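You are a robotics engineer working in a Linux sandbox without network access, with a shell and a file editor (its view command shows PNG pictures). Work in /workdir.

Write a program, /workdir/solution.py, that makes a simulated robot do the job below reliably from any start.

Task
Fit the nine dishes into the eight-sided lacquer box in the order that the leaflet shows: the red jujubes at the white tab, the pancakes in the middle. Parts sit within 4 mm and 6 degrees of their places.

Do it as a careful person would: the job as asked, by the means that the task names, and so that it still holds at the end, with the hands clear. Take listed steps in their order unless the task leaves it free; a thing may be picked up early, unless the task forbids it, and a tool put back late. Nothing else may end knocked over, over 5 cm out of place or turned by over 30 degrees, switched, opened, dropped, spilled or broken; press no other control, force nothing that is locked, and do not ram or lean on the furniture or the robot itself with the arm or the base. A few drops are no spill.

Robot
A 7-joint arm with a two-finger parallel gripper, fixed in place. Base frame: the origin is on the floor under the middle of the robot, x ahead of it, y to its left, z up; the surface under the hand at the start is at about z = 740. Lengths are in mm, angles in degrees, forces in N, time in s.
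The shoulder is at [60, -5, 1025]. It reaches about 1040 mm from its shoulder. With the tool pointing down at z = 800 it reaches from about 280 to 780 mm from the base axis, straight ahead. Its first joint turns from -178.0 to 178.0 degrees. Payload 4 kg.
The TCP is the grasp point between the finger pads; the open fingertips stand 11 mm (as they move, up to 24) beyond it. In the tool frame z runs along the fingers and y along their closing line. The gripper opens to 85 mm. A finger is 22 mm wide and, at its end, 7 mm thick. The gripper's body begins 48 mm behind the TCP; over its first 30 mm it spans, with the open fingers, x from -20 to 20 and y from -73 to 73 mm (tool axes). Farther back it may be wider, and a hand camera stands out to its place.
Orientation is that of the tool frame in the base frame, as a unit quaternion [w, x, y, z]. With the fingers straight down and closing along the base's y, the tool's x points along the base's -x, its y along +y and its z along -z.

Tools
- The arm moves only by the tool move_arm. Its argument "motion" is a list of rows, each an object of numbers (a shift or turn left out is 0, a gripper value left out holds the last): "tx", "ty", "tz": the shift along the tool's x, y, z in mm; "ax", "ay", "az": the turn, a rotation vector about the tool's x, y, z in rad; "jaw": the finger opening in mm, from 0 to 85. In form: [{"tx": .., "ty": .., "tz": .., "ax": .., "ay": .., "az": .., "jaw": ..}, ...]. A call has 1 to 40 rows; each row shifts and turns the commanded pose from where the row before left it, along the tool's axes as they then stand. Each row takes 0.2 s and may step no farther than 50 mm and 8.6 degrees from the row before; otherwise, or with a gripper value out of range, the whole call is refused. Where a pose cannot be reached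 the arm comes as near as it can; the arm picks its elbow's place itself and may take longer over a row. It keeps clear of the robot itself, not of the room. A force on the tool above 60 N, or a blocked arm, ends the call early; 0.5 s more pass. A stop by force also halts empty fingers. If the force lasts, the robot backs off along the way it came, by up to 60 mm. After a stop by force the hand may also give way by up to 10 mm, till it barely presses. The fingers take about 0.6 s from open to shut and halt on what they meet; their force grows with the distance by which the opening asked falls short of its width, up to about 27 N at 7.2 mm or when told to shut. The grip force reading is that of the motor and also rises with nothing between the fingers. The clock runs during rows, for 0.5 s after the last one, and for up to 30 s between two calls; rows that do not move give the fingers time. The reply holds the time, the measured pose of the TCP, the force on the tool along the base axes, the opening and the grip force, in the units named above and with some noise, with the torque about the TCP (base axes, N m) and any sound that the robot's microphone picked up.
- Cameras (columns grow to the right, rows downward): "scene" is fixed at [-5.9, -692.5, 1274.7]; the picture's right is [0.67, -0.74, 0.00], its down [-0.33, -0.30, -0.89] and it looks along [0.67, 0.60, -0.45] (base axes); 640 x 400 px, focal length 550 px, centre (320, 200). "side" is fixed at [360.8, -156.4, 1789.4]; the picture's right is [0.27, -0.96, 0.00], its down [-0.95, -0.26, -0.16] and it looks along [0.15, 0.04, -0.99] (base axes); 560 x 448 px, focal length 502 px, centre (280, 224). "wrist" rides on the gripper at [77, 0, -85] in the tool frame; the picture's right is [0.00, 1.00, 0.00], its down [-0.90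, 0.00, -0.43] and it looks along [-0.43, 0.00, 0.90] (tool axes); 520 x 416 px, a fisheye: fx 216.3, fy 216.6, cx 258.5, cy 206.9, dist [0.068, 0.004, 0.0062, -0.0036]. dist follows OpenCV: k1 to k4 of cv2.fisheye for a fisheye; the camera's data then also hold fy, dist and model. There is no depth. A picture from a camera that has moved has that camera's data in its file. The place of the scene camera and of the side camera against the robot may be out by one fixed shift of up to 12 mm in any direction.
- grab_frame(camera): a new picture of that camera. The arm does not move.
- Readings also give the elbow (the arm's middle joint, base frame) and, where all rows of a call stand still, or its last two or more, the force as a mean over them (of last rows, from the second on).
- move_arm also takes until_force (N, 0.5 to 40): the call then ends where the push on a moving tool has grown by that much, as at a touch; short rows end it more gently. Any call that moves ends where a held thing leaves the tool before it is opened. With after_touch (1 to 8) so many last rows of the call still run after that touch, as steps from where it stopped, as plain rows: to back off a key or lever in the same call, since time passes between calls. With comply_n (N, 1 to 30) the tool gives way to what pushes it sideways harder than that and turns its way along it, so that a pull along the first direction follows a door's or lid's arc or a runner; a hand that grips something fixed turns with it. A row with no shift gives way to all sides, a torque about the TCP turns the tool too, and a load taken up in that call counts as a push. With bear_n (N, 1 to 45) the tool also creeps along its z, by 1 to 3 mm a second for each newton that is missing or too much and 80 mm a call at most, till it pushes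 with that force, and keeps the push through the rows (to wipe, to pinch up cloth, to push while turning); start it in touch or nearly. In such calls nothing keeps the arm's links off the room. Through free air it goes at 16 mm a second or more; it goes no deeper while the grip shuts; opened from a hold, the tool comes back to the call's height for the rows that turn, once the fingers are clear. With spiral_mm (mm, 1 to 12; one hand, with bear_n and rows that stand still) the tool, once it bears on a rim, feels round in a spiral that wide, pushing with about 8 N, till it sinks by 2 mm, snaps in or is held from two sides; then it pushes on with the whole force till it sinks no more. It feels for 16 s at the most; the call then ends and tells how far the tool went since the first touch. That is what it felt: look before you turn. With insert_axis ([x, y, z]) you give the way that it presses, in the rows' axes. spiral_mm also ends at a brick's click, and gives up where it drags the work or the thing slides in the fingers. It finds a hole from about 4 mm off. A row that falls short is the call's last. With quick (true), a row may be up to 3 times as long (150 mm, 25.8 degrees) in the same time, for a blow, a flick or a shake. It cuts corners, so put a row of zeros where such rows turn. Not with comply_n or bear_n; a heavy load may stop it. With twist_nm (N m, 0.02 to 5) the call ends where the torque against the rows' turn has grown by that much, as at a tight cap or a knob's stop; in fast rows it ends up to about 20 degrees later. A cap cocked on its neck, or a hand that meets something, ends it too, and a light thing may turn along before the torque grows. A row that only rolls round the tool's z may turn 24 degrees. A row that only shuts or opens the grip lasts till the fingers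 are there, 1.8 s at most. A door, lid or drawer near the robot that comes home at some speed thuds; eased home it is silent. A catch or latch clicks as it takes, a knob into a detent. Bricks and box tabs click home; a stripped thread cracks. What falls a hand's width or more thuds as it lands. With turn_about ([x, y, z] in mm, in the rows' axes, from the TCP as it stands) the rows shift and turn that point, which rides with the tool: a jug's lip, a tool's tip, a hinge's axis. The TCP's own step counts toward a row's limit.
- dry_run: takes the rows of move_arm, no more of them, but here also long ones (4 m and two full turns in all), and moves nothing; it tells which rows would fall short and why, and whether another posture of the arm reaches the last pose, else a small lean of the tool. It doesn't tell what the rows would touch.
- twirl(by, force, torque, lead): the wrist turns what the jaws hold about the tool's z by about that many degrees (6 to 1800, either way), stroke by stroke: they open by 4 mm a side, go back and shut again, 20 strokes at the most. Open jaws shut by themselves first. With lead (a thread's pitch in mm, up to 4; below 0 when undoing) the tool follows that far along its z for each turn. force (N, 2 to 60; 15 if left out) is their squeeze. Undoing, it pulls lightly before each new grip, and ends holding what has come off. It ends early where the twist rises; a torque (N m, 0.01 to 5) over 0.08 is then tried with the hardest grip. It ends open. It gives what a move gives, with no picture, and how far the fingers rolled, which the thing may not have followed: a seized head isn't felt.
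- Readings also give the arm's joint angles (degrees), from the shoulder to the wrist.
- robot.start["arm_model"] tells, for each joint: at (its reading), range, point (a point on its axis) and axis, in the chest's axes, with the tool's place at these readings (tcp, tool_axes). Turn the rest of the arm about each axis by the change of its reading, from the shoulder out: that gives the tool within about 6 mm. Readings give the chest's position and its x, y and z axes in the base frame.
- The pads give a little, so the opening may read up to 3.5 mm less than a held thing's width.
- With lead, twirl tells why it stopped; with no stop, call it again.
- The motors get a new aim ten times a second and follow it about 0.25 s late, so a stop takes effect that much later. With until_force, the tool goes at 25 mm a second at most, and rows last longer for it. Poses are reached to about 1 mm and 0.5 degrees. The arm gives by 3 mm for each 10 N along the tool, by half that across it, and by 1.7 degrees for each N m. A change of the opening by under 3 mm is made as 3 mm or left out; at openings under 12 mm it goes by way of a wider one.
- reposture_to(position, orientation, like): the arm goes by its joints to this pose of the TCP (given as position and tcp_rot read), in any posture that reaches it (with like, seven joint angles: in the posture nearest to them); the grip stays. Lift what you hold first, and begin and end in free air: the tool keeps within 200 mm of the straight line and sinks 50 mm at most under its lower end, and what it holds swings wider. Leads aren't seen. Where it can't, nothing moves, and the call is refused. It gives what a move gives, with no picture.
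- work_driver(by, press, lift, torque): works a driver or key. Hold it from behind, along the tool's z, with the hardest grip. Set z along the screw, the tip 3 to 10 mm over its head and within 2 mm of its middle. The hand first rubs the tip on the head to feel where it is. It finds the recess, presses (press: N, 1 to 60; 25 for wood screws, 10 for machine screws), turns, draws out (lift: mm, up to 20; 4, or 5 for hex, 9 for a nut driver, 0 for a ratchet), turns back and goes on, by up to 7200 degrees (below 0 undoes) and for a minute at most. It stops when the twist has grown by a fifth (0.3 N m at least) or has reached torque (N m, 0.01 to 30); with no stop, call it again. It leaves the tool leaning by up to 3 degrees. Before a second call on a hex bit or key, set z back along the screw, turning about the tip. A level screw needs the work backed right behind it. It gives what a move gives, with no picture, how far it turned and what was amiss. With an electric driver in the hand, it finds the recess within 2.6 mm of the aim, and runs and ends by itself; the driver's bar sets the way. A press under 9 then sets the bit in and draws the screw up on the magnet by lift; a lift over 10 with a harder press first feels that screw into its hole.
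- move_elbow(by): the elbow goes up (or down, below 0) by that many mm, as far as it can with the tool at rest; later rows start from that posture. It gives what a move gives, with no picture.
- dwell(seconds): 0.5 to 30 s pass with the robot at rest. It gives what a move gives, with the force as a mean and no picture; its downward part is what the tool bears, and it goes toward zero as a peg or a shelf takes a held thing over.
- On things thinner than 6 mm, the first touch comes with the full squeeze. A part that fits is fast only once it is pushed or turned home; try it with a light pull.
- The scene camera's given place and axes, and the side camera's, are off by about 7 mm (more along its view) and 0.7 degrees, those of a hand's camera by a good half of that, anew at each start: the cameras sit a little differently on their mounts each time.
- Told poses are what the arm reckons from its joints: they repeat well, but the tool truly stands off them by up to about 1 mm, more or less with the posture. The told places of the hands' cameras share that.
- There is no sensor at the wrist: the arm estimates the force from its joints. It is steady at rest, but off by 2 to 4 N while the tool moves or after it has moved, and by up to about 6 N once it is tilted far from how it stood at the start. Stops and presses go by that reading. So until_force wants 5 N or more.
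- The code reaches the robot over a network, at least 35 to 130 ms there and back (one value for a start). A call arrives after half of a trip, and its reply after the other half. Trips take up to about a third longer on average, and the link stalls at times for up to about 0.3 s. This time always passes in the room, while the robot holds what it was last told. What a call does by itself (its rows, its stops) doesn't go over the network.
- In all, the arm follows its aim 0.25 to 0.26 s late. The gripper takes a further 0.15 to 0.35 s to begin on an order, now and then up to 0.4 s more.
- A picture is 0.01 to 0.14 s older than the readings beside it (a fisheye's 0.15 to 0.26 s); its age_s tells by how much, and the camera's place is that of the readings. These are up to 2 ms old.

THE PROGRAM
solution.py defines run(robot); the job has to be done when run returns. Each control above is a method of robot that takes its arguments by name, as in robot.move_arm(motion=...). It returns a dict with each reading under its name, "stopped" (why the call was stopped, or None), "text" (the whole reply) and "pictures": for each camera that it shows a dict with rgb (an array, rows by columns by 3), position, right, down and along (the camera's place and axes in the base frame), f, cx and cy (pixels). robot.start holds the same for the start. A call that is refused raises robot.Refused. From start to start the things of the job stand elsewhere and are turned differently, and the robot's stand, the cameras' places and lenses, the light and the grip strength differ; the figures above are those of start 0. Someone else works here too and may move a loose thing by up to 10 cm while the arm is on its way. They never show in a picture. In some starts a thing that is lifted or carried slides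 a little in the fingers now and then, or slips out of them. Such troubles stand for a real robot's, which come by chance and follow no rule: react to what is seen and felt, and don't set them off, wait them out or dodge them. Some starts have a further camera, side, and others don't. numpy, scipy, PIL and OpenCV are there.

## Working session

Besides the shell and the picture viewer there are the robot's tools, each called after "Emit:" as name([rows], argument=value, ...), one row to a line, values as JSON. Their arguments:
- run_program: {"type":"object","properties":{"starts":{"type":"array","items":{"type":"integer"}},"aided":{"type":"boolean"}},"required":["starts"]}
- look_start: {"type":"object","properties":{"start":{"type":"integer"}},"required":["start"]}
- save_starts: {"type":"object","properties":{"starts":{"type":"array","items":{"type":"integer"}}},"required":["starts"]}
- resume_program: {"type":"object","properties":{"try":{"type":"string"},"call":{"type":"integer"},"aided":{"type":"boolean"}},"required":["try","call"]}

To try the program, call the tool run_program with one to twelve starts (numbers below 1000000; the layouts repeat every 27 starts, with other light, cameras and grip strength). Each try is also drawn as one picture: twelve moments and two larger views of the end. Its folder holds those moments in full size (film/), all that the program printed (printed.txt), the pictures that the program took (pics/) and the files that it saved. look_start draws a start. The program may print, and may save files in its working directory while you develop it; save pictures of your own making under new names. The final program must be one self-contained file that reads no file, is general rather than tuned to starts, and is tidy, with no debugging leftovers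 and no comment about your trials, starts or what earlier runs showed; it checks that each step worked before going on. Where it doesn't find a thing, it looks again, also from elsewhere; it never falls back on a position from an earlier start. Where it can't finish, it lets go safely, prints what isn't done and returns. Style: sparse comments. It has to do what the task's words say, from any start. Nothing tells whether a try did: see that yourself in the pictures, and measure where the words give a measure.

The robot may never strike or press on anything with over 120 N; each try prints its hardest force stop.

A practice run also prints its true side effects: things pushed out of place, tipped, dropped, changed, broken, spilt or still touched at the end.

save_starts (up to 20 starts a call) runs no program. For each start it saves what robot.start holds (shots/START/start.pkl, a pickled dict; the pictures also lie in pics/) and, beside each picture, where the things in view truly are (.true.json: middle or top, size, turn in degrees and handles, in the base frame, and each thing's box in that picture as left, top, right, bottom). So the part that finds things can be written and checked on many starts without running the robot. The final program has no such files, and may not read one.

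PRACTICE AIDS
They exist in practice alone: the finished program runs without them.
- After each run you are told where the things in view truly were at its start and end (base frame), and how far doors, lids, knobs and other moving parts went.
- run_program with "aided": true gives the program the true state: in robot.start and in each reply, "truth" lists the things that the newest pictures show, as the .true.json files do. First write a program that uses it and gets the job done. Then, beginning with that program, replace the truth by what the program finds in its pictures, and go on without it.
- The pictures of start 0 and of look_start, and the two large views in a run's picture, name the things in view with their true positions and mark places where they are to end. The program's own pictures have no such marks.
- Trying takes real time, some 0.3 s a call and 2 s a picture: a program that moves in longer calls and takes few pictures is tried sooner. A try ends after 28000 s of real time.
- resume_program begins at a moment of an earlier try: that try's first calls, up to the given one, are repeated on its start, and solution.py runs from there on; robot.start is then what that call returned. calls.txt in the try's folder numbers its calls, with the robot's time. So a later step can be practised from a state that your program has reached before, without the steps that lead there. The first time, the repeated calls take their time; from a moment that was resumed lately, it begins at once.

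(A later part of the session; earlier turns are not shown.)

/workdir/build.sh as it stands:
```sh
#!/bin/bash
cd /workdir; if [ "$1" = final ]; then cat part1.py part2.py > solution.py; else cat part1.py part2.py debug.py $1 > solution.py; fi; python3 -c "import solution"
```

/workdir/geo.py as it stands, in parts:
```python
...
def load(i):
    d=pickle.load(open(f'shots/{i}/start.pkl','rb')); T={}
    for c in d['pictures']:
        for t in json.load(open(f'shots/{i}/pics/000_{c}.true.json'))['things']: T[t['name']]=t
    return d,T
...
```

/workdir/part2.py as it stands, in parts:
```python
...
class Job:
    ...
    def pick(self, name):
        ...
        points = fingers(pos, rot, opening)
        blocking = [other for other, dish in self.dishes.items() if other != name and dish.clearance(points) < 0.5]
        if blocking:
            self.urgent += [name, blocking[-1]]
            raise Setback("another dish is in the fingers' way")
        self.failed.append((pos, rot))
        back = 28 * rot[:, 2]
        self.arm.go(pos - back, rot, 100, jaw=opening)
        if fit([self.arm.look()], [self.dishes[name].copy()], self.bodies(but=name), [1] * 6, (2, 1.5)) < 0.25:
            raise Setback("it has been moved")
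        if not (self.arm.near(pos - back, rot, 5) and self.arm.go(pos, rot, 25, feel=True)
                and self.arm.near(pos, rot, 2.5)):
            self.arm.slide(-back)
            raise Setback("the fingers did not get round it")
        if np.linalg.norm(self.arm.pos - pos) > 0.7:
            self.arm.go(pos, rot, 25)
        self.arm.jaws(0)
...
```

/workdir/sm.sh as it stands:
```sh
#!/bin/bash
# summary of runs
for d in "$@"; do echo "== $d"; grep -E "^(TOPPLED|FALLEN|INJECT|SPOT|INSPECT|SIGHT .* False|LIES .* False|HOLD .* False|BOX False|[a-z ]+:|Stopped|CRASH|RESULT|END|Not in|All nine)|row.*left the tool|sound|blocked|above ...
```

Emit:
run_program(starts=[100,101,108,110], aided=true)

```text
start 100: the program ran to its end; ended at 324 s after 235 calls; force stops 0; side effects: none; picture: runs/023_start100/film.png
truly, at the start (base frame, mm): eight-sided lacquer box middle [602.0, 10.0, 753.0], turned -89.0 degrees; jujube dish middle [674.0, -187.0, 760.0], turned -168.0 degrees; chestnut dish middle [668.0, 197.0, 760.0], turned -125.0 degrees; sesame sweet dish middle [532.0, 197.0, 760.0], turned -10.0 degrees; pine nut dish middle [514.0, -192.0, 760.0], turned 72.0 degrees; ginkgo nut dish middle [689.0, 338.0, 760.0], turned -70.0 degrees; persimmon dish middle [520.0, -362.0, 760.0], turned -98.0 degrees; walnut dish middle [672.0, -368.0, 760.0], turned -20.0 degrees; rice puff dish middle [532.0, 313.0, 760.0], turned 80.0 degrees; pancake dish middle [597.0, -274.0, 767.0], turned -78.0 degrees; cream feast tray middle [600.0, 255.0, 746.0], turned -90.0 degrees; platter leaflet middle [860.0, -28.0, 873.0], turned -91.0 degrees
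truly, at the end (base frame, mm): eight-sided lacquer box middle [602.0, 10.0, 753.0], turned -89.0 degrees; jujube dish middle [551.0, 8.0, 768.0], turned -89.0 degrees; chestnut dish middle [569.0, -33.0, 768.0], turned -44.0 degrees; sesame sweet dish middle [611.0, -49.0, 768.0], turned 1.0 degrees; pine nut dish middle [653.0, -31.0, 768.0], turned 46.0 degrees; ginkgo nut dish middle [669.0, 11.0, 768.0], turned 91.0 degrees; persimmon dish middle [651.0, 53.0, 768.0], turned 136.0 degrees; walnut dish middle [610.0, 69.0, 768.0], turned -179.0 degrees; rice puff dish middle [567.0, 51.0, 768.0], turned -134.0 degrees; pancake dish middle [610.0, 10.0, 775.0], turned -44.0 degrees; cream feast tray middle [600.0, 255.0, 746.0], turned -90.0 degrees; platter leaflet middle [860.0, -28.0, 873.0], turned -91.0 degrees; grey feast tray middle [597.0, -274.0, 746.0], turned -88.0 degrees
.2  0.3] 0.2 tilt 0.0
     col [4.08, 0.07, 0.07]
LIES sesame sweet True
INSPECT 9
   mv t321 [554.   72.  920.    8.1  -0.    0.2] err[-0.1 -0.1 -0.1 -0.1  0.  -0. ] F[ 1.8  1.2 -2.1] w85.3 j[-9 86 -5]  
All nine dishes are in the box.
   mv t322 [555.    9.4 916.    1.1   0.   -0. ] err[ 0.5  0.3  0.   0.4 -0.1  0.2] F[ 0.5  0.1 -0.2] w85.3 j[-7 87 -3]  
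   look 69
   mv t324 [555.5   9.7 917.    1.5  -0.1   0.2] err[ 0.1  0.  -0.1  0.   0.   0. ] F[ 1.1  0.  -0.7] w85.3 j[-7 87 -3]  
RESULT OK [1.1 0.  0. ] [1.1 0.7 0.2 0.6 0.2 0.4 1.  0.6 0.1]
END 323.6 69
                                                                                                                                                                                                                                                                                                                                                                                                                                                                                                                                                                                                                                                                                                                                                                                                                                                                                                                                                                                                                                                                                                                                                                                                                                                                                                                                                                                                                                                                                                                                                                                                                                                                                                                                                                                                                                                                                                                                                                                                           .

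start 101: the program ran to its end; ended at 322 s after 232 calls; force stops 0; side effects: none; picture: runs/023_start101/film.png
truly, at the start (base frame, mm): eight-sided lacquer box middle [595.0, 57.0, 753.0], turned -92.0 degrees; jujube dish middle [655.0, -128.0, 760.0], turned -167.0 degrees; chestnut dish middle [668.0, 247.0, 760.0], turned -125.0 degrees; sesame sweet dish middle [532.0, 247.0, 760.0], turned -10.0 degrees; pine nut dish middle [495.0, -138.0, 760.0], turned 73.0 degrees; ginkgo nut dish middle [668.0, 363.0, 760.0], turned -70.0 degrees; persimmon dish middle [506.0, -308.0, 760.0], turned -97.0 degrees; walnut dish middle [665.0, -298.0, 760.0], turned -72.0 degrees; rice puff dish middle [532.0, 363.0, 760.0], turned 80.0 degrees; pancake dish middle [580.0, -218.0, 767.0], turned -77.0 degrees; grey feast tray middle [580.0, -218.0, 746.0], turned -87.0 degrees
truly, at the end (base frame, mm): eight-sided lacquer box middle [595.0, 57.0, 753.0], turned -92.0 degrees; jujube dish middle [544.0, 57.0, 768.0], turned -92.0 degrees; chestnut dish middle [561.0, 15.0, 768.0], turned -46.0 degrees; sesame sweet dish middle [602.0, -3.0, 768.0], turned -1.0 degrees; pine nut dish middle [644.0, 13.0, 768.0], turned 44.0 degrees; ginkgo nut dish middle [663.0, 54.0, 768.0], turned 88.0 degrees; persimmon dish middle [647.0, 97.0, 768.0], turned 133.0 degrees; walnut dish middle [606.0, 116.0, 768.0], turned 178.0 degrees; rice puff dish middle [563.0, 100.0, 768.0], turned -137.0 degrees; pancake dish middle [604.0, 57.0, 775.0], turned -47.0 degrees; cream feast tray middle [600.0, 305.0, 746.0], turned -90.0 degrees; grey feast tray middle [580.0, -218.0, 746.0], turned -87.0 degrees; platter leaflet middle [873.0, 107.0, 873.0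], turned -89.0 degrees
[-0.1  0.  -0.1] 0.3 tilt 0.0
     col [4.73, 0.47, -0.18]
LIES rice puff True
INSPECT 9
   mv t319 [542.9 113.2 920.   13.2  -0.2  -0.1] err[ 0.2  0.2  0.2  0.   0.1 -0.1] F[ 0.7 -0.2 -0.3] w85.0 j[-3 87 -2]  
All nine dishes are in the box.
   mv t321 [549.   50.5 916.    5.9   0.   -0. ] err[-0.4 -0.2 -0.3  0.2 -0.   0.2] F[-0.2 -0.5 -1.2] w85.0 j[-1 88  0]  
   look 67
   mv t322 [548.6  50.3 916.7   6.1  -0.    0.2] err[0.2 0.  0.1 0.  0.  0. ] F[ 0.2 -0.4 -0.8] w85.0 j[-1 88  0]  
RESULT OK [1.9 1.  0. ] [1.8 1.9 1.3 1.  1.2 0.9 1.  0.3 1. ]
END 321.9 67
                                                                                                                                                                                                                                                                                                                                                                                                                                                                                                                                                                                                                                                                                                                                                                                                                                                                                                                                                                                                                                                                                                                                                                                                                                                                                                                                                                                                                                                                                                                                                                                                                                                                                                                                                                                                                                                                                 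                                                                                                                          .

start 108: the program ran to its end; ended at 412 s after 290 calls; force stops 0; side effects: none; picture: runs/023_start108/film.png
truly, at the start (base frame, mm): eight-sided lacquer box middle [630.0, -43.0, 753.0], turned -90.0 degrees; jujube dish middle [690.0, -238.0, 760.0], turned -169.0 degrees; chestnut dish middle [672.0, 139.0, 760.0], turned -128.0 degrees; sesame sweet dish middle [536.0, 146.0, 760.0], turned -13.0 degrees; pine nut dish middle [530.0, -242.0, 760.0], turned 71.0 degrees; ginkgo nut dish middle [709.0, 231.0, 760.0], turned -92.0 degrees; persimmon dish middle [534.0, -411.0, 760.0], turned -99.0 degrees; walnut dish middle [668.0, -421.0, 760.0], turned -142.0 degrees; rice puff dish middle [542.0, 262.0, 760.0], turned 77.0 degrees; pancake dish middle [612.0, -325.0, 767.0], turned -79.0 degrees; platter leaflet middle [872.0, -50.0, 873.0], turned -89.0 degrees; grey feast tray middle [612.0, -325.0, 746.0], turned -89.0 degrees; cream feast tray middle [607.0, 200.0, 746.0], turned -93.0 degrees
truly, at the end (base frame, mm): eight-sided lacquer box middle [630.0, -43.0, 753.0], turned -90.0 degrees; jujube dish middle [579.0, -44.0, 768.0], turned -90.0 degrees; chestnut dish middle [597.0, -86.0, 768.0], turned -45.0 degrees; sesame sweet dish middle [640.0, -102.0, 768.0], turned 0.0 degrees; pine nut dish middle [680.0, -85.0, 768.0], turned 45.0 degrees; ginkgo nut dish middle [698.0, -42.0, 768.0], turned 90.0 degrees; persimmon dish middle [680.0, -1.0, 768.0], turned 135.0 degrees; walnut dish middle [639.0, 16.0, 768.0], turned 180.0 degrees; rice puff dish middle [598.0, -1.0, 768.0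], turned -135.0 degrees; pancake dish middle [639.0, -43.0, 775.0], turned -45.0 degrees; platter leaflet middle [872.0, -50.0, 873.0], turned -89.0 degrees; cream feast tray middle [607.0, 200.0, 746.0], turned -93.0 degrees; grey feast tray middle [612.0, -325.0, 746.0], turned -89.0 degrees
-0.7  0.2  0.2] 0.1 tilt 0.0
     col [4.98, 0.12, 0.24]
LIES pine nut True
INSPECT 9
   mv t409 [589.9  24.4 920.    2.4  -0.1   0.3] err[ 0.1  0.3  0.4 -0.   0.   0. ] F[-0.5 -1.  -1.2] w85.3 j[-8 79 -4]  
All nine dishes are in the box.
   mv t410 [584.7 -38.6 916.   -4.2   0.   -0. ] err[ 0.3 -0.6 -0.7  0.2  0.1 -0.1] F[ 0.3 -0.4 -1.9] w85.3 j[-6 81 -3]  
   look 89
   mv t412 [585.  -39.2 916.3  -4.    0.1  -0.1] err[ 0.1  0.3  0.1 -0.   0.   0. ] F[ 0.6 -0.4 -2.5] w85.3 j[-6 81 -3]  
RESULT OK [2. 0. 0.] [1.  1.5 2.  0.4 1.4 0.4 1.  1.7 1. ]
END 411.8 89
                                                                                                                                                                                                                                                                                                                                                                                                                                                                                                                                                                                                                                                                                                                                                                                                                                                                                                                                                                                                                                                                                                                                                                                                                                                                                                                                                                                                                                                                                                                                                                                                 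                                                                                                                                                                                                                                                                                                                                                                                                          .

start 110: the program ran to its end; ended at 410 s after 261 calls; force stops 0; side effects: none; picture: runs/023_start110/film.png
truly, at the start (base frame, mm): eight-sided lacquer box middle [448.0, -510.0, 753.0], turned -140.0 degrees; jujube dish middle [333.0, -708.0, 760.0], turned 135.0 degrees; chestnut dish middle [621.0, -410.0, 760.0], turned -168.0 degrees; sesame sweet dish middle [523.0, -316.0, 760.0], turned -53.0 degrees; pine nut dish middle [241.0, -578.0, 760.0], turned 15.0 degrees; ginkgo nut dish middle [740.0, -343.0, 760.0], turned 168.0 degrees; persimmon dish middle [102.0, -676.0, 760.0], turned -155.0 degrees; walnut dish middle [194.0, -807.0, 760.0], turned -130.0 degrees; rice puff dish middle [603.0, -232.0, 760.0], turned 37.0 degrees; pancake dish middle [217.0, -692.0, 767.0], turned -135.0 degrees
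truly, at the end (base frame, mm): eight-sided lacquer box middle [448.0, -510.0, 753.0], turned -140.0 degrees; jujube dish middle [416.0, -470.0, 768.0], turned -140.0 degrees; chestnut dish middle [394.0, -510.0, 768.0], turned -95.0 degrees; sesame sweet dish middle [408.0, -554.0, 768.0], turned -51.0 degrees; pine nut dish middle [447.0, -575.0, 768.0], turned -6.0 degrees; ginkgo nut dish middle [490.0, -563.0, 768.0], turned 39.0 degrees; persimmon dish middle [512.0, -523.0, 768.0], turned 85.0 degrees; walnut dish middle [499.0, -480.0, 768.0], turned 129.0 degrees; rice puff dish middle [459.0, -458.0, 768.0], turned 174.0 degrees; pancake dish middle [453.0, -516.0, 775.0], turned -96.0 degrees; platter leaflet middle [622.0, -678.0, 873.0], turned -135.0 degrees; cream feast tray middle [612.0, -321.0, 746.0], turned -133.0 degrees; grey feast tray middle [217.0, -692.0, 746.0], turned -145.0 degrees
 tilt 0.0
     col [5.01, 0.54, 0.65]
LIES persimmon True
INSPECT 9
   mv t407 [ 472.1 -434.2  920.   -46.4   -0.2   -0.1] err[ 0.1 -0.2 -0.8  0.   0.   0. ] F[-0.1  0.1 -0.7] w85.2 j[-2 62 -1]  
All nine dishes are in the box.
   mv t408 [ 420.4 -473.2  916.   -52.7    0.    -0. ] err[-0.2  0.  -0.1 -0.   0.1  0.5] F[ 1.2 -0.9 -0.4] w85.2 j[ 0 63  0]  
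   look 75
   mv t410 [ 420.2 -473.2  916.9  -52.7    0.1    0.5] err[ 0.  -0.3  0.2  0.   0.   0. ] F[ 1.5 -1.  -0.3] w85.2 j[ 0 63  0]  
RESULT OK [2. 1. 0.] [1.2 1.1 0.1 1.  2.  1.7 1.9 1.  0.2]
END 409.8 75
                                                                                                                                                                                                                                                                                                                                                                                                                                                                                                                                                                                                                                                                                                                                                                                                                                                                                                                                                                                                                                                                                                                                                                                                                                                                                                                                                                                                                                                                                                                                                                                                                                                                                                                                                                                                                                                                                                                                                                                                           .
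```

```bash
cd /workdir && W=130 ./sm.sh runs/023_* | grep -vE "^(RESULT|END|All nine|INSPECT 9)"; cat > pre.py <<'EOF'
import glob,re,sys,numpy as np
for f in sorted(glob.glob(sys.argv[1]+'/printed.txt')):
    L=open(f).read().split('\n'); S=[]
    for i,l in enumerate(L):
        if l.startswith('SIGHT') and ' True ' in l and L[i+1].startswith('  plan') and 'look' in L[i+3] and 'fit' in L[i+4]:
            S.append(L[i+4].split()[1])
    print(f[5:18],*S)
EOF
python3 pre.py 'runs/023_*'
```

```text
== runs/023_start100
== runs/023_start101
== runs/023_start108
SIGHT jujube False [ 690.5 -237.9  744.1] y-168.7 t0.7
   mv t131 [ 639.2 -102.4  835.1    0.4    0.    -0.7] err[-189.4  204.1  -18.3  -10.8    0.2    0.5] F[-0.1 -1.5 -1. ] w0.0 j[ -9
sesame sweet: it slipped out
FALLEN sesame sweet 34 7 s 0.97 [492.8 140.6 763.7] y-13 t12 true ([492.0, 141.0, 764.0], -13.0, 13)
SPOT [ 399.2 -305.9  744. ] y-141.8 t0.0
== runs/023_start110
SPOT [ 157.2 -490.7  744. ] y134.7 t0.0
SPOT [ 141.6 -503.3  744. ] y-129.9 t0.0
023_start100/ 0.82 0.96 0.98 0.92 0.98 0.92 0.93 0.95 0.89
023_start101/ 0.78 1.00 0.96 0.93 0.99 0.91 0.98 0.99 0.87
023_start108/ 0.80 0.96 0.97 0.99 0.90 0.95 0.90 0.96 0.99 0.98 0.87
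023_start110/ 0.70 0.93 0.97 0.96 0.90 0.78 0.88 0.89 0.98 0.94 0.89
```

```bash
cd /workdir && sed -i 's/\[1\] \* 6, (2, 1.5)) < 0.25/[1] * 6, (2, 1.5)) < 0.35/' part2.py && grep -n "< 0.35" part2.py && ./build.sh inject.py; df -h /workdir | tail -1; du -sh runs
```

```text
372:        if fit([self.arm.look()], [self.dishes[name].copy()], self.bodies(but=name), [1] * 6, (2, 1.5)) < 0.35:
/dev/vda        252G  7.0G   75G   9% /
5.5G	runs
```

Emit:
run_program(starts=[112,113,114,115,116,117,118,119], aided=true)

```text
start 112: the program ran to its end; ended at 491 s after 343 calls; force stops 0; side effects: none; picture: runs/024_start112/film.png
truly, at the start (base frame, mm): eight-sided lacquer box middle [518.0, -441.0, 753.0], turned -143.0 degrees; jujube dish middle [390.0, -604.0, 760.0], turned 155.0 degrees; chestnut dish middle [682.0, -333.0, 760.0], turned -170.0 degrees; sesame sweet dish middle [586.0, -237.0, 760.0], turned -55.0 degrees; pine nut dish middle [258.0, -512.0, 760.0], turned 35.0 degrees; ginkgo nut dish middle [768.0, -280.0, 760.0], turned -38.0 degrees; persimmon dish middle [161.0, -652.0, 760.0], turned -135.0 degrees; walnut dish middle [329.0, -709.0, 760.0], turned -127.0 degrees; rice puff dish middle [668.0, -155.0, 760.0], turned 35.0 degrees; pancake dish middle [275.0, -628.0, 767.0], turned -115.0 degrees; grey feast tray middle [275.0, -628.0, 746.0], turned -125.0 degrees
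truly, at the end (base frame, mm): eight-sided lacquer box middle [520.0, -442.0, 753.0], turned -144.0 degrees; jujube dish middle [490.0, -401.0, 768.0], turned -144.0 degrees; chestnut dish middle [466.0, -439.0, 768.0], turned -99.0 degrees; sesame sweet dish middle [477.0, -482.0, 768.0], turned -54.0 degrees; pine nut dish middle [516.0, -507.0, 768.0], turned -9.0 degrees; ginkgo nut dish middle [560.0, -496.0, 768.0], turned 36.0 degrees; persimmon dish middle [583.0, -457.0, 768.0], turned 81.0 degrees; walnut dish middle [573.0, -414.0, 768.0], turned 126.0 degrees; rice puff dish middle [534.0, -390.0, 768.0], turned 171.0 degrees; pancake dish middle [525.0, -448.0, 775.0], turned -99.0 degrees; platter leaflet middle [693.0, -608.0, 873.0], turned -135.0 degrees; cream feast tray middle [675.0, -244.0, 746.0], turned -135.0 degrees; grey feast tray middle [275.0, -628.0, 746.0], turned -125.0 degrees
.0
     col [4.74, 0.62, 0.7]
LIES persimmon True
INSPECT 9
   mv t488 [ 529.8 -365.1  920.   -37.3   -0.    -0.1] err[-0.3 -0.4  0.1 -0.1 -0.   0. ] F[1.6 1.4 1.6] w85.1 j[-16  63  -7]  
All nine dishes are in the box.
   mv t490 [ 485.7 -411.2  916.   -44.     0.    -0. ] err[-0.4  0.6 -0.2 -0.1  0.   0. ] F[1.6 0.1 0.7] w85.1 j[-14  64  -7]  
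   look 105
   mv t491 [ 485.3 -410.6  916.8  -44.2    0.    -0. ] err[ 0.2 -0.2  0.1 -0.   0.   0. ] F[ 1.5 -0.2 -0.1] w85.1 j[-14  64  -7]  
RESULT OK [1.2 0.  0. ] [0.3 0.5 1.2 0.6 0.7 0.7 0.6 0.2 0.6]
END 491.1 105
                                                                                                                                                                                                                                                                                                                                                                                                                                                                                                                                                                                                                                                                                                                                                                                                                                                                                                                                                                                                                                                                                                                                                                                                                                                                                                                                                                                                                                                                                                                                                                                                                                                                                                                                                                                                                                                                                                                                                                                                           .

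start 113: the program ran to its end; ended at 592 s after 403 calls; force stops 0; side effects: none; picture: runs/024_start113/film.png
truly, at the start (base frame, mm): eight-sided lacquer box middle [467.0, -472.0, 753.0], turned -135.0 degrees; jujube dish middle [372.0, -653.0, 760.0], turned 142.0 degrees; chestnut dish middle [647.0, -368.0, 760.0], turned -170.0 degrees; sesame sweet dish middle [551.0, -272.0, 760.0], turned -55.0 degrees; pine nut dish middle [264.0, -535.0, 760.0], turned 22.0 degrees; ginkgo nut dish middle [731.0, -306.0, 760.0], turned 98.0 degrees; persimmon dish middle [138.0, -650.0, 760.0], turned -148.0 degrees; walnut dish middle [224.0, -747.0, 760.0], turned 31.0 degrees; rice puff dish middle [633.0, -190.0, 760.0], turned 35.0 degrees; pancake dish middle [255.0, -652.0, 767.0], turned -128.0 degrees; cream feast tray middle [640.0, -279.0, 746.0], turned -135.0 degrees; grey feast tray middle [255.0, -652.0, 746.0], turned -138.0 degrees
truly, at the end (base frame, mm): eight-sided lacquer box middle [468.0, -472.0, 753.0], turned -135.0 degrees; jujube dish middle [432.0, -437.0, 768.0], turned -135.0 degrees; chestnut dish middle [414.0, -478.0, 768.0], turned -90.0 degrees; sesame sweet dish middle [432.0, -520.0, 768.0], turned -45.0 degrees; pine nut dish middle [474.0, -537.0, 768.0], turned 0.0 degrees; ginkgo nut dish middle [517.0, -519.0, 768.0], turned 45.0 degrees; persimmon dish middle [533.0, -478.0, 768.0], turned 91.0 degrees; walnut dish middle [516.0, -438.0, 768.0], turned 136.0 degrees; rice puff dish middle [474.0, -420.0, 768.0], turned 180.0 degrees; pancake dish middle [474.0, -478.0, 775.0], turned -90.0 degrees; platter leaflet middle [645.0, -641.0, 873.0], turned -134.0 degrees; cream feast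 tray middle [640.0, -279.0, 746.0], turned -135.0 degrees; grey feast tray middle [255.0, -652.0, 746.0], turned -138.0 degrees
 col [4.05, 0.13, 0.07]
LIES sesame sweet True
INSPECT 9
   mv t589 [ 487.1 -395.2  920.   -42.9   -0.    -0.1] err[-0.1 -0.6 -0.6 -0.   0.   0. ] F[1.3 0.6 1.6] w85.2 j[-22  66 -11]  
All nine dishes are in the box.
   mv t590 [ 438.4 -437.2  916.   -49.1    0.    -0. ] err[-0.1 -0.3  0.4 -0.1  0.4  0.1] F[-0.4  0.2 -0.1] w85.2 j[-22  67 -11]  
   look 135
   mv t592 [ 438.3 -437.5  917.4  -49.2    0.4    0.1] err[ 0.1  0.1 -0.1 -0.   0.   0. ] F[-0.3  1.2  0.1] w85.2 j[-22  67 -11]  
RESULT OK [2.2 1.  0. ] [1.1 0.7 0.6 0.5 1.7 0.5 2.2 1.4 0.5]
END 591.5 135
                                                                                                                                                                                                                                                                                                                                                                                                                                                                                                                                                                                                                                                                                                                                                                                                                                                                                                                                                                                                                                                                                                                                                                                                                                                                                                                                                                                                                                                                                                                                                                                                                                                                                                                                                                        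                                                                                                                                                                                                                                   .

start 114: the program ran to its end; ended at 605 s after 397 calls; force stops 0; side effects: none; picture: runs/024_start114/film.png
truly, at the start (base frame, mm): eight-sided lacquer box middle [644.0, 49.0, 753.0], turned -95.0 degrees; jujube dish middle [651.0, -145.0, 760.0], turned -161.0 degrees; chestnut dish middle [668.0, 247.0, 760.0], turned -125.0 degrees; sesame sweet dish middle [532.0, 247.0, 760.0], turned -10.0 degrees; pine nut dish middle [493.0, -170.0, 760.0], turned 79.0 degrees; ginkgo nut dish middle [681.0, 382.0, 760.0], turned -12.0 degrees; persimmon dish middle [520.0, -338.0, 760.0], turned -91.0 degrees; walnut dish middle [629.0, -322.0, 760.0], turned 165.0 degrees; rice puff dish middle [532.0, 363.0, 760.0], turned 80.0 degrees; pancake dish middle [585.0, -242.0, 767.0], turned -71.0 degrees; grey feast tray middle [585.0, -242.0, 746.0], turned -81.0 degrees
truly, at the end (base frame, mm): eight-sided lacquer box middle [645.0, 49.0, 753.0], turned -95.0 degrees; jujube dish middle [594.0, 53.0, 768.0], turned -94.0 degrees; chestnut dish middle [607.0, 10.0, 768.0], turned -50.0 degrees; sesame sweet dish middle [647.0, -11.0, 768.0], turned -5.0 degrees; pine nut dish middle [691.0, 2.0, 768.0], turned 40.0 degrees; ginkgo nut dish middle [712.0, 42.0, 768.0], turned 85.0 degrees; persimmon dish middle [699.0, 86.0, 768.0], turned 130.0 degrees; walnut dish middle [659.0, 106.0, 768.0], turned 175.0 degrees; rice puff dish middle [615.0, 94.0, 768.0], turned -140.0 degrees; pancake dish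 middle [653.0, 47.0, 775.0], turned -51.0 degrees; platter leaflet middle [868.0, 100.0, 873.0], turned -90.0 degrees; cream feast tray middle [600.0, 305.0, 746.0], turned -90.0 degrees; grey feast tray middle [585.0, -242.0, 746.0], turned -81.0 degrees
  0.4  0.1] -0.0 tilt 0.0
     col [4.17, 0.12, 0.07]
LIES sesame sweet True
INSPECT 9
   mv t602 [593.3 107.8 920.   11.6  -0.2   0.1] err[ 0.4 -1.   0.  -0.1  0.   0. ] F[1.  0.5 0.1] w85.1 j[-4 76 -2]  
All nine dishes are in the box.
   mv t603 [598.1  43.9 916.    4.7   0.   -0. ] err[ 0.3  0.3 -0.4 -0.2  0.2  0. ] F[0.6 0.  0.1] w85.1 j[-3 78 -1]  
   look 130
   mv t605 [598.4  44.2 916.6   4.5   0.2   0. ] err[-0.2  0.1 -0.3 -0.   0.   0. ] F[ 0.7 -0.2  0.4] w85.1 j[-3 78 -1]  
RESULT OK [1.4 1.  0. ] [0.5 0.9 1.  1.1 1.2 0.9 1.4 0.5 1.3]
END 604.7 130
                                                                                                                                                                                                                                                                                                                                                                                                                                                                                                                                                                                                                                                                                                                                                                                                                                                                                                                                                                                                                                                                                                                                                                                                                                                                                                                                                                                                                                                                                                                                                                                                                                        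                                                                                                                                                                                                                                                                                                                                                                   .

start 115: the program ran to its end; ended at 836 s after 571 calls; force stops 0; side effects: none; picture: runs/024_start115/film.png
truly, at the start (base frame, mm): eight-sided lacquer box middle [517.0, -413.0, 753.0], turned -135.0 degrees; jujube dish middle [421.0, -596.0, 760.0], turned 150.0 degrees; chestnut dish middle [682.0, -333.0, 760.0], turned -170.0 degrees; sesame sweet dish middle [586.0, -237.0, 760.0], turned -55.0 degrees; pine nut dish middle [298.0, -494.0, 760.0], turned 30.0 degrees; ginkgo nut dish middle [757.0, -240.0, 760.0], turned -115.0 degrees; persimmon dish middle [189.0, -625.0, 760.0], turned -140.0 degrees; walnut dish middle [273.0, -707.0, 760.0], turned -118.0 degrees; rice puff dish middle [668.0, -155.0, 760.0], turned 35.0 degrees; pancake dish middle [305.0, -610.0, 767.0], turned -120.0 degrees; grey feast tray middle [305.0, -610.0, 746.0], turned -130.0 degrees
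truly, at the end (base frame, mm): eight-sided lacquer box middle [511.0, -421.0, 753.0], turned -136.0 degrees; jujube dish middle [476.0, -385.0, 768.0], turned -137.0 degrees; chestnut dish middle [457.0, -425.0, 768.0], turned -91.0 degrees; sesame sweet dish middle [474.0, -468.0, 768.0], turned -46.0 degrees; pine nut dish middle [515.0, -486.0, 768.0], turned -1.0 degrees; ginkgo nut dish middle [556.0, -470.0, 768.0], turned 43.0 degrees; persimmon dish middle [576.0, -429.0, 768.0], turned 88.0 degrees; walnut dish middle [560.0, -387.0, 768.0], turned 134.0 degrees; rice puff dish middle [517.0, -368.0, 768.0], turned 179.0 degrees; pancake dish middle [517.0, -427.0, 775.0], turned -92.0 degrees; cream feast tray middle [675.0, -244.0, 746.0], turned -135.0 degrees; platter leaflet middle [718.0, -584.0, 873.0], turned -136.0 degrees; grey feast tray middle [305.0, -610.0, 746.0], turned -130.0 degrees
 0.0
     col [4.99, 0.47, -0.1]
LIES rice puff True
INSPECT 9
   mv t833 [ 520.6 -342.3  920.   -37.1    0.     0.5] err[ 0.  -0.3 -0.2 -0.   0.   0. ] F[ 1.7  0.9 -0.5] w85.2 j[ 4 68  2]  
All nine dishes are in the box.
   mv t835 [ 476.1 -389.3  916.   -43.1    0.    -0. ] err[-0.2 -0.3 -0.6 -0.1  0.  -0.3] F[ 0.9  2.  -0.5] w85.2 j[ 6 71  3]  
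   look 190
   mv t836 [ 475.9 -389.6  916.4  -43.2    0.    -0.3] err[-0.1  0.   0.5  0.1 -0.1  0. ] F[ 1.9  1.3 -1.2] w85.2 j[ 6 71  3]  
RESULT OK [1.7 1.  0. ] [0.8 0.9 0.3 0.6 1.7 1.3 1.6 0.6 0.5]
END 836.1 190
                                                                                                                                                                                                                                                                                                                                                                                                                                                                                                                                                                                                                                                                                                                                                                                                                                                                                                                                                                                                                                                                                                                                                                                                                                                                                                                                                                                                                                                                                                                                                                                                                                                                                                                                                                                                                                                                                                                                                                                                           .

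start 116: the program ran to its end; ended at 726 s after 493 calls; force stops 0; side effects: none; picture: runs/024_start116/film.png
truly, at the start (base frame, mm): eight-sided lacquer box middle [630.0, 27.0, 753.0], turned -92.0 degrees; jujube dish middle [661.0, -161.0, 760.0], turned -168.0 degrees; chestnut dish middle [675.0, 242.0, 760.0], turned -128.0 degrees; sesame sweet dish middle [539.0, 249.0, 760.0], turned -13.0 degrees; pine nut dish middle [501.0, -165.0, 760.0], turned 72.0 degrees; ginkgo nut dish middle [681.0, 357.0, 760.0], turned -73.0 degrees; persimmon dish middle [506.0, -335.0, 760.0], turned -98.0 degrees; walnut dish middle [666.0, -331.0, 760.0], turned -73.0 degrees; rice puff dish middle [545.0, 365.0, 760.0], turned 77.0 degrees; pancake dish middle [584.0, -248.0, 767.0], turned -78.0 degrees; grey feast tray middle [584.0, -248.0, 746.0], turned -88.0 degrees
truly, at the end (base frame, mm): eight-sided lacquer box middle [631.0, 27.0, 753.0], turned -92.0 degrees; jujube dish middle [580.0, 29.0, 768.0], turned -93.0 degrees; chestnut dish middle [596.0, -14.0, 768.0], turned -48.0 degrees; sesame sweet dish middle [636.0, -33.0, 768.0], turned -3.0 degrees; pine nut dish middle [679.0, -18.0, 768.0], turned 43.0 degrees; ginkgo nut dish middle [698.0, 23.0, 768.0], turned 88.0 degrees; persimmon dish middle [683.0, 66.0, 768.0], turned 132.0 degrees; walnut dish middle [642.0, 86.0, 768.0], turned 178.0 degrees; rice puff dish middle [600.0, 70.0, 768.0], turned -138.0 degrees; pancake dish middle [639.0, 26.0, 775.0], turned -48.0 degrees; platter leaflet middle [873.0, 119.0, 873.0], turned -89.0 degrees; grey feast tray middle [584.0, -248.0, 746.0], turned -88.0 degrees; cream feast tray middle [610.0, 303.0,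 746.0], turned -93.0 degrees
1] -0.3 tilt 0.0
     col [4.83, 0.4, -0.12]
LIES rice puff True
INSPECT 9
   mv t723 [581.9  86.4 920.    9.5   0.1  -0.2] err[ 0.3  0.6  0.3 -0.   0.  -0.1] F[-0.4 -0.1  1. ] w85.0 j[-12  80  -6]  
All nine dishes are in the box.
   mv t724 [585.1  23.6 916.    2.6   0.   -0. ] err[-0.3 -0.5  0.2 -0.2 -0.   0.3] F[ 0.5 -0.1  0.7] w85.0 j[-10  80  -5]  
   look 162
   mv t726 [584.8  23.1 917.2   2.4  -0.    0.3] err[ 0.1  0.2 -0.1  0.1 -0.  -0. ] F[ 1.  0. -1.] w85.0 j[-10  80  -5]  
RESULT OK [1.7 1.  0. ] [0.2 0.5 1.2 1.6 1.7 1.3 1.  1.2 0.7]
END 725.5 162
                                                                                                                                                                                                                                                                                                                                                                                                                                                                                                                                                                                                                                                                                                                                                                                                                                                                                                                                                                                                                                                                                                                                                                                                                                                                                                                                                                                                                                                                                                                                                                                                                                                                                                                                                                                                                                                                           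                                                                                                                                .

start 117: the program ran to its end; ended at 605 s after 413 calls; force stops 0; side effects: none; picture: runs/024_start117/film.png
truly, at the start (base frame, mm): eight-sided lacquer box middle [596.0, 73.0, 753.0], turned -90.0 degrees; jujube dish middle [656.0, -120.0, 760.0], turned -169.0 degrees; chestnut dish middle [668.0, 247.0, 760.0], turned -125.0 degrees; sesame sweet dish middle [532.0, 247.0, 760.0], turned -10.0 degrees; pine nut dish middle [496.0, -123.0, 760.0], turned 71.0 degrees; ginkgo nut dish middle [701.0, 363.0, 760.0], turned -94.0 degrees; persimmon dish middle [500.0, -293.0, 760.0], turned -99.0 degrees; walnut dish middle [674.0, -316.0, 760.0], turned -131.0 degrees; rice puff dish middle [532.0, 363.0, 760.0], turned 80.0 degrees; pancake dish middle [578.0, -207.0, 767.0], turned -79.0 degrees; cream feast tray middle [600.0, 305.0, 746.0], turned -90.0 degrees
truly, at the end (base frame, mm): eight-sided lacquer box middle [597.0, 72.0, 753.0], turned -91.0 degrees; jujube dish middle [546.0, 73.0, 768.0], turned -92.0 degrees; chestnut dish middle [562.0, 31.0, 768.0], turned -46.0 degrees; sesame sweet dish middle [603.0, 14.0, 768.0], turned -2.0 degrees; pine nut dish middle [645.0, 29.0, 768.0], turned 43.0 degrees; ginkgo nut dish middle [663.0, 69.0, 768.0], turned 88.0 degrees; persimmon dish middle [648.0, 111.0, 768.0], turned 133.0 degrees; walnut dish middle [607.0, 131.0, 768.0], turned 178.0 degrees; rice puff dish middle [563.0, 114.0, 768.0], turned -137.0 degrees; pancake dish middle [604.0, 71.0, 775.0], turned -47.0 degrees; cream feast tray middle [600.0, 305.0, 746.0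], turned -90.0 degrees; grey feast tray middle [578.0, -207.0, 746.0], turned -89.0 degrees; platter leaflet middle [869.0, 1.0, 873.0], turned -90.0 degrees
.3  0.2 -0.2] -0.1 tilt 0.0
     col [4.79, 0.46, -0.14]
LIES rice puff True
INSPECT 9
   mv t602 [542.2 126.6 920.   15.1  -0.    0.1] err[0.1 0.1 0.2 0.  0.  0. ] F[-2.1  0.  -2. ] w85.2 j[ 7 87  4]  
All nine dishes are in the box.
   mv t603 [549.6  64.8 916.    7.5   0.   -0. ] err[-0.1 -0.4 -0.6 -0.1 -0.1  0.1] F[-1.  -0.4 -0.3] w85.2 j[ 9 88  4]  
   look 137
   mv t604 [549.5  64.4 916.4   7.5  -0.1   0.1] err[ 0.   0.1  0.3  0.  -0.1 -0. ] F[-1.2 -0.5 -0.5] w85.2 j[ 9 88  4]  
RESULT OK [2.1 1.  0. ] [0.1 0.6 1.5 1.1 2.1 1.9 1.  1.1 1.3]
END 604.5 137
                                                                                                                                                                                                                                                                                                                                                                                                                                                                                                                                                                                                                                                                                                                                                                                                                                                                                                                                                                                                                                                                                                                                                                                                                                                                                                                                                                                                                                                                                                                                                                                                                                                                                                                                          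                                                                                                                                                                                                                                                                 .

start 118: the program ran to its end; ended at 522 s after 360 calls; force stops 0; side effects: none; picture: runs/024_start118/film.png
truly, at the start (base frame, mm): eight-sided lacquer box middle [611.0, 6.0, 753.0], turned -91.0 degrees; jujube dish middle [671.0, -180.0, 760.0], turned -169.0 degrees; chestnut dish middle [668.0, 193.0, 760.0], turned -130.0 degrees; sesame sweet dish middle [532.0, 203.0, 760.0], turned -15.0 degrees; pine nut dish middle [511.0, -181.0, 760.0], turned 71.0 degrees; ginkgo nut dish middle [691.0, 316.0, 760.0], turned -107.0 degrees; persimmon dish middle [513.0, -351.0, 760.0], turned -99.0 degrees; walnut dish middle [687.0, -330.0, 760.0], turned 91.0 degrees; rice puff dish middle [541.0, 319.0, 760.0], turned 75.0 degrees; pancake dish middle [592.0, -265.0, 767.0], turned -79.0 degrees; cream feast tray middle [605.0, 256.0, 746.0], turned -95.0 degrees
truly, at the end (base frame, mm): eight-sided lacquer box middle [611.0, 6.0, 753.0], turned -92.0 degrees; jujube dish middle [559.0, 9.0, 768.0], turned -91.0 degrees; chestnut dish middle [575.0, -33.0, 768.0], turned -47.0 degrees; sesame sweet dish middle [617.0, -53.0, 768.0], turned -2.0 degrees; pine nut dish middle [659.0, -37.0, 768.0], turned 44.0 degrees; ginkgo nut dish middle [678.0, 4.0, 768.0], turned 88.0 degrees; persimmon dish middle [662.0, 46.0, 768.0], turned 133.0 degrees; walnut dish middle [621.0, 66.0, 768.0], turned 178.0 degrees; rice puff dish middle [579.0, 50.0, 768.0], turned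 -137.0 degrees; pancake dish middle [618.0, 7.0, 775.0], turned -47.0 degrees; cream feast tray middle [605.0, 256.0, 746.0], turned -95.0 degrees; platter leaflet middle [871.0, 16.0, 873.0], turned -91.0 degrees; grey feast tray middle [592.0, -265.0, 746.0], turned -89.0 degrees
fit 0.65 [619.3   6.6 752. ] y-2.9 t0.0
SIGHT pancake True [619.3   6.6 752. ] y-2.9 t0.0
   mv t518 [611.8  11.1 920.  -47.   -3.3  -4.7] err[ 1.  -0.3  0.8  0.   0.1 -0. ] F[0.  1.9 0.6] w77.3 j[ 36  81 -33]  
All nine dishes are in the box.
   mv t520 [563.1   5.2 916.    0.6   0.   -0. ] err[-0.3 -0.1  0.4 -0.4  0.   0. ] F[ 1.7  2.  -0.3] w85.1 j[23 87 12]  
   look 124
   mv t522 [562.8   5.1 917.4   0.2   0.   -0. ] err[0.1 0.2 0.  0.  0.  0. ] F[0.1 1.2 0. ] w85.1 j[23 87 12]  
RESULT OK [1.7 1.  0. ] [1.6 1.7 0.3 0.5 0.3 0.2 1.3 1.2 1.6]
END 521.6 124
                                                                                                                                                                                                                                                                                                                                                                                                                                                                                                                                                                                                                                                                                                                                                                                                                                                                                                                                                                                                                                                                                                                                                                                                                                                                                                                                                                                                                                                                                                                                                                                                             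                                                                                                                                                                                                                                                                                                                                                                                              .

start 119: the program ran to its end; ended at 667 s after 449 calls; force stops 0; side effects: none; picture: runs/024_start119/film.png
truly, at the start (base frame, mm): eight-sided lacquer box middle [603.0, 57.0, 753.0], turned -81.0 degrees; jujube dish middle [694.0, -154.0, 760.0], turned -172.0 degrees; chestnut dish middle [669.0, 251.0, 760.0], turned -127.0 degrees; sesame sweet dish middle [533.0, 255.0, 760.0], turned -12.0 degrees; pine nut dish middle [534.0, -148.0, 760.0], turned 68.0 degrees; ginkgo nut dish middle [672.0, 367.0, 760.0], turned -72.0 degrees; persimmon dish middle [528.0, -318.0, 760.0], turned -102.0 degrees; walnut dish middle [688.0, -324.0, 760.0], turned -77.0 degrees; rice puff dish middle [536.0, 371.0, 760.0], turned 78.0 degrees; pancake dish middle [610.0, -255.0, 767.0], turned 178.0 degrees; grey feast tray middle [611.0, -236.0, 746.0], turned -92.0 degrees
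truly, at the end (base frame, mm): eight-sided lacquer box middle [603.0, 57.0, 753.0], turned -81.0 degrees; jujube dish middle [553.0, 49.0, 768.0], turned -82.0 degrees; chestnut dish middle [576.0, 11.0, 768.0], turned -37.0 degrees; sesame sweet dish middle [620.0, -1.0, 768.0], turned 8.0 degrees; pine nut dish middle [659.0, 23.0, 768.0], turned 54.0 degrees; ginkgo nut dish middle [670.0, 66.0, 768.0], turned 98.0 degrees; persimmon dish middle [647.0, 105.0, 768.0], turned 143.0 degrees; walnut dish middle [603.0, 117.0, 768.0], turned -171.0 degrees; rice puff dish middle [563.0, 93.0, 768.0], turned -126.0 degrees; pancake dish middle [611.0, 58.0, 775.0], turned -171.0 degrees; cream feast tray middle [602.0, 311.0, 746.0], turned -92.0 degrees; platter leaflet middle [870.0, 60.0, 873.0], turned -90.0 degrees; grey feast tray middle [611.0, -236.0, 746.0], turned -92.0 degrees
  0.6  0.2] -0.1 tilt 0.0
     col [4.71, 0.67, 0.66]
LIES persimmon True
INSPECT 9
   mv t664 [550.4 116.  920.   13.4  -0.    0.2] err[-0.3 -0.5  0.2 -0.1  0.   0. ] F[-0.5 -0.2  1.1] w85.3 j[-5 85 -2]  
All nine dishes are in the box.
   mv t665 [556.6  52.7 916.    6.1   0.   -0. ] err[ 0.7 -0.   0.2 -0.1  0.1 -0.1] F[-2.  0.  1.] w85.3 j[-2 87 -1]  
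   look 143
   mv t667 [557.3  52.7 917.2   6.    0.1  -0.1] err[-0.3  0.1  0.1  0.1  0.   0. ] F[-1.2 -0.7  0.6] w85.3 j[-2 87 -1]  
RESULT OK [1.7 1.  0. ] [0.4 0.5 1.  0.7 1.7 1.7 1.4 0.2 0.3]
END 666.7 143
                                                                                                                                                                                                                                                                                                                                                                                                                                                                                                                                                                                                                                                                                                                                                                                                                                                                                                                                                                                                                                                                                                                                                                                                                                                                                                                                                                                                                                                                                                                                                                                                                                                                                                                                                                                                                                                                                                                                                                                                           .
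```

```bash
cd /workdir && for d in runs/024_*; do echo "$d drops $(grep -c 'slipped out' $d/printed.txt) inj $(grep -c ^INJECT $d/printed.txt)"; grep -E "^(TOPPLED|SIGHT .* False|LIES .* False|HOLD .* False|BOX False|[a-z ]+:|Stopped|CRASH)|sound|blocked|above 60" $d/printed.txt | grep -v "slipped out" | cut -c1-140; done; python3 pre.py 'runs/024_*'
```

```text
runs/024_start112 drops 4 inj 6
runs/024_start113 drops 8 inj 8
SIGHT sesame sweet False [ 345.6 -413.3  740.6] y-46.0 t0.2
sesame sweet: it could not be measured
runs/024_start114 drops 6 inj 6
persimmon: it has been moved
SIGHT persimmon False [ 518.8 -337.8  744.8] y-90.9 t0.0
runs/024_start115 drops 12 inj 9
BOX False [ 520.6 -417.   740. ] y-135.8 t0.0
sesame sweet: the box is not where it was
BOX False [ 520.6 -417.   740. ] y-135.8 t0.0
runs/024_start116 drops 10 inj 9
HOLD jujube False [-0.8  0.3 36.9] 0.0 at [581.2  28.2 760.2] y-91.9 t0.2
TOPPLED persimmon 123 0 s 0.00 [686.1  69.4 799.2] y132 t0 true ([683.0, 67.0, 774.0], 132.0, 16)
runs/024_start117 drops 8 inj 9
runs/024_start118 drops 6 inj 8
sesame sweet: it has been moved
SIGHT sesame sweet False [532.4 202.4 744.3] y-14.6 t0.0
runs/024_start119 drops 7 inj 9
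rice puff: it has been moved
SIGHT rice puff False [535.3 371.7 744.4] y78.7 t0.0
024_start112/ 0.84 0.99 0.95 0.86 0.93 0.88 1.00 1.00 0.87 0.94 0.98 0.96 0.94 0.83
024_start113/ 0.73 0.99 0.95 0.95 0.99 0.96 0.94 0.93 0.88 0.89 0.85 0.95 0.66 0.96 0.86 0.81
024_start114/ 0.85 0.99 0.96 0.92 0.95 0.84 0.04 0.86 0.93 0.85 0.93 0.92 0.97 0.95 0.97 0.86 0.87
024_start115/ 0.77 0.80 0.88 0.77 0.49 0.68 0.99 0.73 0.94 0.97 0.62 0.68 0.97 0.94 0.85 0.98 0.95 0.94 0.99 0.94 0.98 0.97 0.86
024_start116/ 0.81 0.66 0.65 0.97 0.92 0.75 0.98 0.93 0.96 0.98 0.96 0.90 0.98 0.91 0.89 0.77 0.53 0.99 0.92 0.79
024_start117/ 0.84 0.55 0.99 0.98 0.96 0.78 0.96 0.86 0.85 0.92 0.81 0.91 0.87 0.95 0.94 0.95 0.95
024_start118/ 0.81 1.00 0.02 0.96 0.97 0.89 0.97 0.98 0.88 0.78 0.85 0.88 0.95 0.96 0.89
024_start119/ 0.81 0.70 0.97 0.87 0.97 0.93 0.82 0.90 0.97 1.00 0.81 0.96 0.89 0.97 0.07 0.94 0.89 0.56
```

```bash
cd /workdir && grep -B16 -A22 "could not be measured" runs/024_start113/printed.txt | grep -vE "^     (col)|^   look" | cut -c1-150; echo; grep -B34 -A3 "box is not where" runs/024_start115/printed.txt | grep -vE "^     (col|fit)|^   look" | cut -c1-190
```

```text
   mv t160 [ 252.6 -430.   900.   -65.9    0.    -0. ] err[-0.2  0.1 -0.6 -0.  -0.1  0.1] F[ 1.1  0.  -0.2] w85.2 j[-4 94 -2]  
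   mv t162 [ 324.5 -389.9  900.   -55.9    0.    -0. ] err[-0.4  0.3 -0.2 -0.2  0.1  0.1] F[ 0.1  0.2 -0.3] w85.2 j[-9 94 -5]  
   mv t163 [ 371.4 -453.6  900.   -55.5    0.    -0. ] err[ 0.6  0.1  0.9 -0.   0.1  0.1] F[ 0.3 -0.8 -0.7] w85.2 j[-8 76 -4]  
FALLEN sesame sweet 35 16 s 0.92 [ 345.6 -413.3  756.6] y-46 t0 true ([345.0, -413.0, 756.0], -46.0, 0)
  plan sesame sweet [ 345.6 -413.2  777.4] [-46.   -0.2  -0.1] tw 9 open 74
   mv t173 [ 395.9 -364.4  867.4  -46.    -0.2   -0.1] err[-0.8 -0.   0.   0.3  0.  -0.2] F[-0.5  0.   0.4] w74.5 j[-10  92  -4]  
   mv t175 [ 345.5 -413.   842.4  -46.    -0.2   -0.1] err[ 0.1  0.   0.  -0.  -0.2 -0.2] F[0.7 0.9 0.9] w74.5 j[-11  92   2]  
     seek 0.51 d [-0.1  0.3 -0.3] 0.1 tilt 0.4
     fit 0.95 [ 345.8 -413.   740.2] y-45.9 t0.4
     fit 0.06 [ 345.7 -413.   740.2] y-45.9 t0.4
SIGHT sesame sweet False [ 345.6 -413.3  740.6] y-46.0 t0.2
sesame sweet: it could not be measured
   mv t177 [ 291.4 -423.8  900.   -61.4    0.    -0. ] err[ 0.7 -0.1  0.  -0.1 -0.3  0. ] F[ 0.1  0.3 -0.1] w85.2 j[-7 92 -4]  
   mv t178 [ 255.1 -353.5  900.   -61.1    0.    -0. ] err[-0.2  0.4  0.3  0.2  0.3  0.1] F[-0.1  1.2 -0.3] w85.2 j[ -7 107  -3]  
   mv t180 [ 321.7 -307.5  900.   -49.6    0.    -0. ] err[-0.1 -0.8  0.4 -0.3 -0.1  0. ] F[-0.3  1.2  1. ] w85.2 j[-11 107  -6]  
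   mv t182 [ 374.6 -366.3  900.   -49.3    0.    -0. ] err[ 0.4  0.2 -0.6 -0.2 -0.1  0.2] F[0.6 0.5 0.3] w85.2 j[-11  92  -6]  
FALLEN sesame sweet 41 8 s 0.80 [ 296.9 -425.3  756.9] y-47 t2 true ([296.0, -425.0, 756.0], -46.0, 0)
  plan sesame sweet [ 296.8 -425.9  777.8] [-46.7   1.7  -0.3] tw 14 open 74
   mv t191 [ 347.4 -379.8  867.7  -46.7    1.7   -0.3] err[ 0.2  0.7 -0.   0.5 -0.  -0.2] F[0.3 0.6 1. ] w74.5 j[-12  94   1]  
   mv t193 [ 296.5 -427.8  842.7  -46.7    1.7   -0.3] err[-0.7  0.1 -0.2 -0.1  0.2 -0.2] F[ 0.5  0.6 -0.2] w74.5 j[-11  93   9]  
     seek 0.96 d [ 0.1 -0.2  0. ] 0.5 tilt 0.6
     fit 0.93 [ 296.9 -425.1  740.9] y-46.2 t0.5
     fit 0.99 [ 297.  -424.9  740.9] y-46.1 t0.6
     fit 0.96 [ 297.  -425.2  740.9] y-46.0 t0.0
     fit 0.99 [ 296.9 -425.1  740.9] y-46.1 t0.0
SIGHT sesame sweet True [ 296.9 -425.1  740.9] y-46.1 t0.0
  plan sesame sweet [ 296.9 -425.1  777.7] [-46.1   0.    0. ] tw 15 open 74
   mv t195 [ 296.9 -425.1  805.7  -46.1    0.     0. ] err[ 0.6  0.2  0.5 -0.2 -0.1  0.1] F[-0.3  0.1  0.2] w74.5 j[-9 96  7]  

   mv t514 [ 503.7 -407.3  900.   -42.6    0.    -0. ] err[ 0.  -0.4  0.1  0.1 -0.2  0.2] F[-1.   3.   2.1] w84.7 j[ 5 63  2]  
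FALLEN sesame sweet 116 7 s 0.81 [ 473.2 -468.4  768.9] y-46 t1 true ([474.0, -469.0, 768.0], -46.0, 0)
  plan sesame sweet [ 473.2 -468.2  789.8] [-45.8  -0.6  -0.1] tw 3 open 69
   mv t522 [ 523.2 -418.7  879.8  -45.8   -0.6   -0.1] err[-0.1  0.5  0.3  0.   0.2  0. ] F[ 1.4 -0.6  0.9] w68.9 j[ 6 58 -1]  
   mv t524 [ 473.1 -467.5  854.8  -45.8   -0.6   -0.1] err[-0.3 -0.2 -0.5 -0.1 -0.2 -0.2] F[0.  1.2 0.8] w68.9 j[ 6 62  5]  
     seek 0.89 d [-0.2 -0.1  0.5] 0.4 tilt 0.7
SIGHT sesame sweet True [ 472.8 -468.1  752. ] y-45.4 t0.0
  plan sesame sweet [ 472.8 -468.1  788.9] [-45.4   0.    0. ] tw 3 open 69
   mv t526 [ 472.8 -468.1  816.9  -45.4    0.     0. ] err[-0.2  0.5  0.3  0.   0.   0.1] F[ 0.3  1.5 -0.4] w68.9 j[ 5 62  6]  
   mv t528 [ 472.8 -468.1  788.9  -45.4    0.     0. ] err[ 0.6 -0.7 -0.3  0.   0.1  0.2] F[0.9 0.6 2.1] w68.9 j[ 5 63  6] feel 
   mv t529 [ 472.8 -468.1  788.9  -45.4    0.     0. ] err[-0.3  0.   0.3  0.   0.1 -0.6] F[0.9 2.7 1.4] w68.9 j[ 5 64  7]  
   jaws 0 55.9 43.6
   mv t532 [ 472.5 -468.1  826.4  -45.4    0.1   -0.6] err[ 0.5  0.8 -0.7 -0.   0.   0.1] F[1.4 1.3 0.6] w55.9 j[ 5 62  6]  
HOLD sesame sweet True [-0.2 -0.1 37.1] 0.9 at [ 473.2 -467.   788.6] y-45.5 t0.8
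CAN sesame sweet True
   mv t534 [ 473.  -467.3  835.1  -45.4    0.2   -0.4] err[ 0.2 -0.2  0.5  0.   0.   0. ] F[ 0.6  0.5 -0.8] w55.9 j[ 5 62  6]  
   mv t535 [ 477.6 -458.3  835.1  -45.7   -0.6   -0.7] err[-0.1 -0.1 -0.  -0.2 -0.1  0.1] F[ 0.6 -1.1  0.1] w55.9 j[ 6 64  5]  
HOLD sesame sweet True [-0.9 -0.3 37.4] 1.4 at [ 477.5 -458.1  797.7] y-46.0 t0.5
BOX False [ 520.6 -417.   740. ] y-135.8 t0.0
sesame sweet: the box is not where it was
SPOT [ 275.5 -330.   744. ] y-46.0 t0.0
   mv t538 [ 275.3 -330.2  834.3  -45.9   -1.    -1. ] err[-0.1  0.3 -0.2  0.1  0.1  0.2] F[ 1.9  0.4 -0.8] w55.9 j[  5 115  15]  
   mv t543 [ 275.3 -330.2  769.4  -45.9   -1.    -1. ] err[-0.6 -0.3  8.7  0.  -0.1 -0.1] F[1.5 1.4 3.1] w55.9 j[  4 118  17] feel stopped in row 21: the force on the tool changed by as much
```

```bash
cd /workdir && python3 - <<'EOF'
import pickle,glob
last=None
for f in sorted(glob.glob('runs/024_start115/v_*.pkl')):
    t=pickle.load(open(f,'rb'))['truth'].get('eight-sided lacquer box')
    if t and (t['centre'],t['yaw'])!=last: last=(t['centre'],t['yaw']); print(f[-7:-4],last)
EOF
grep -nE "^   look (10[4-9]|11[0-6])$" runs/024_start115/printed.txt | head -20
```

```text
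001 ([517.0, -413.0, 753.0], -135.0)
058 ([516.0, -412.0, 753.0], -135.0)
116 ([510.0, -421.0, 753.0], -136.0)
156 ([511.0, -422.0, 753.0], -136.0)
181 ([511.0, -421.0, 753.0], -136.0)
604:   look 104
613:   look 105
618:   look 106
627:   look 107
629:   look 108
631:   look 109
633:   look 110
637:   look 111
639:   look 112
648:   look 113
654:   look 114
659:   look 115
672:   look 116
```

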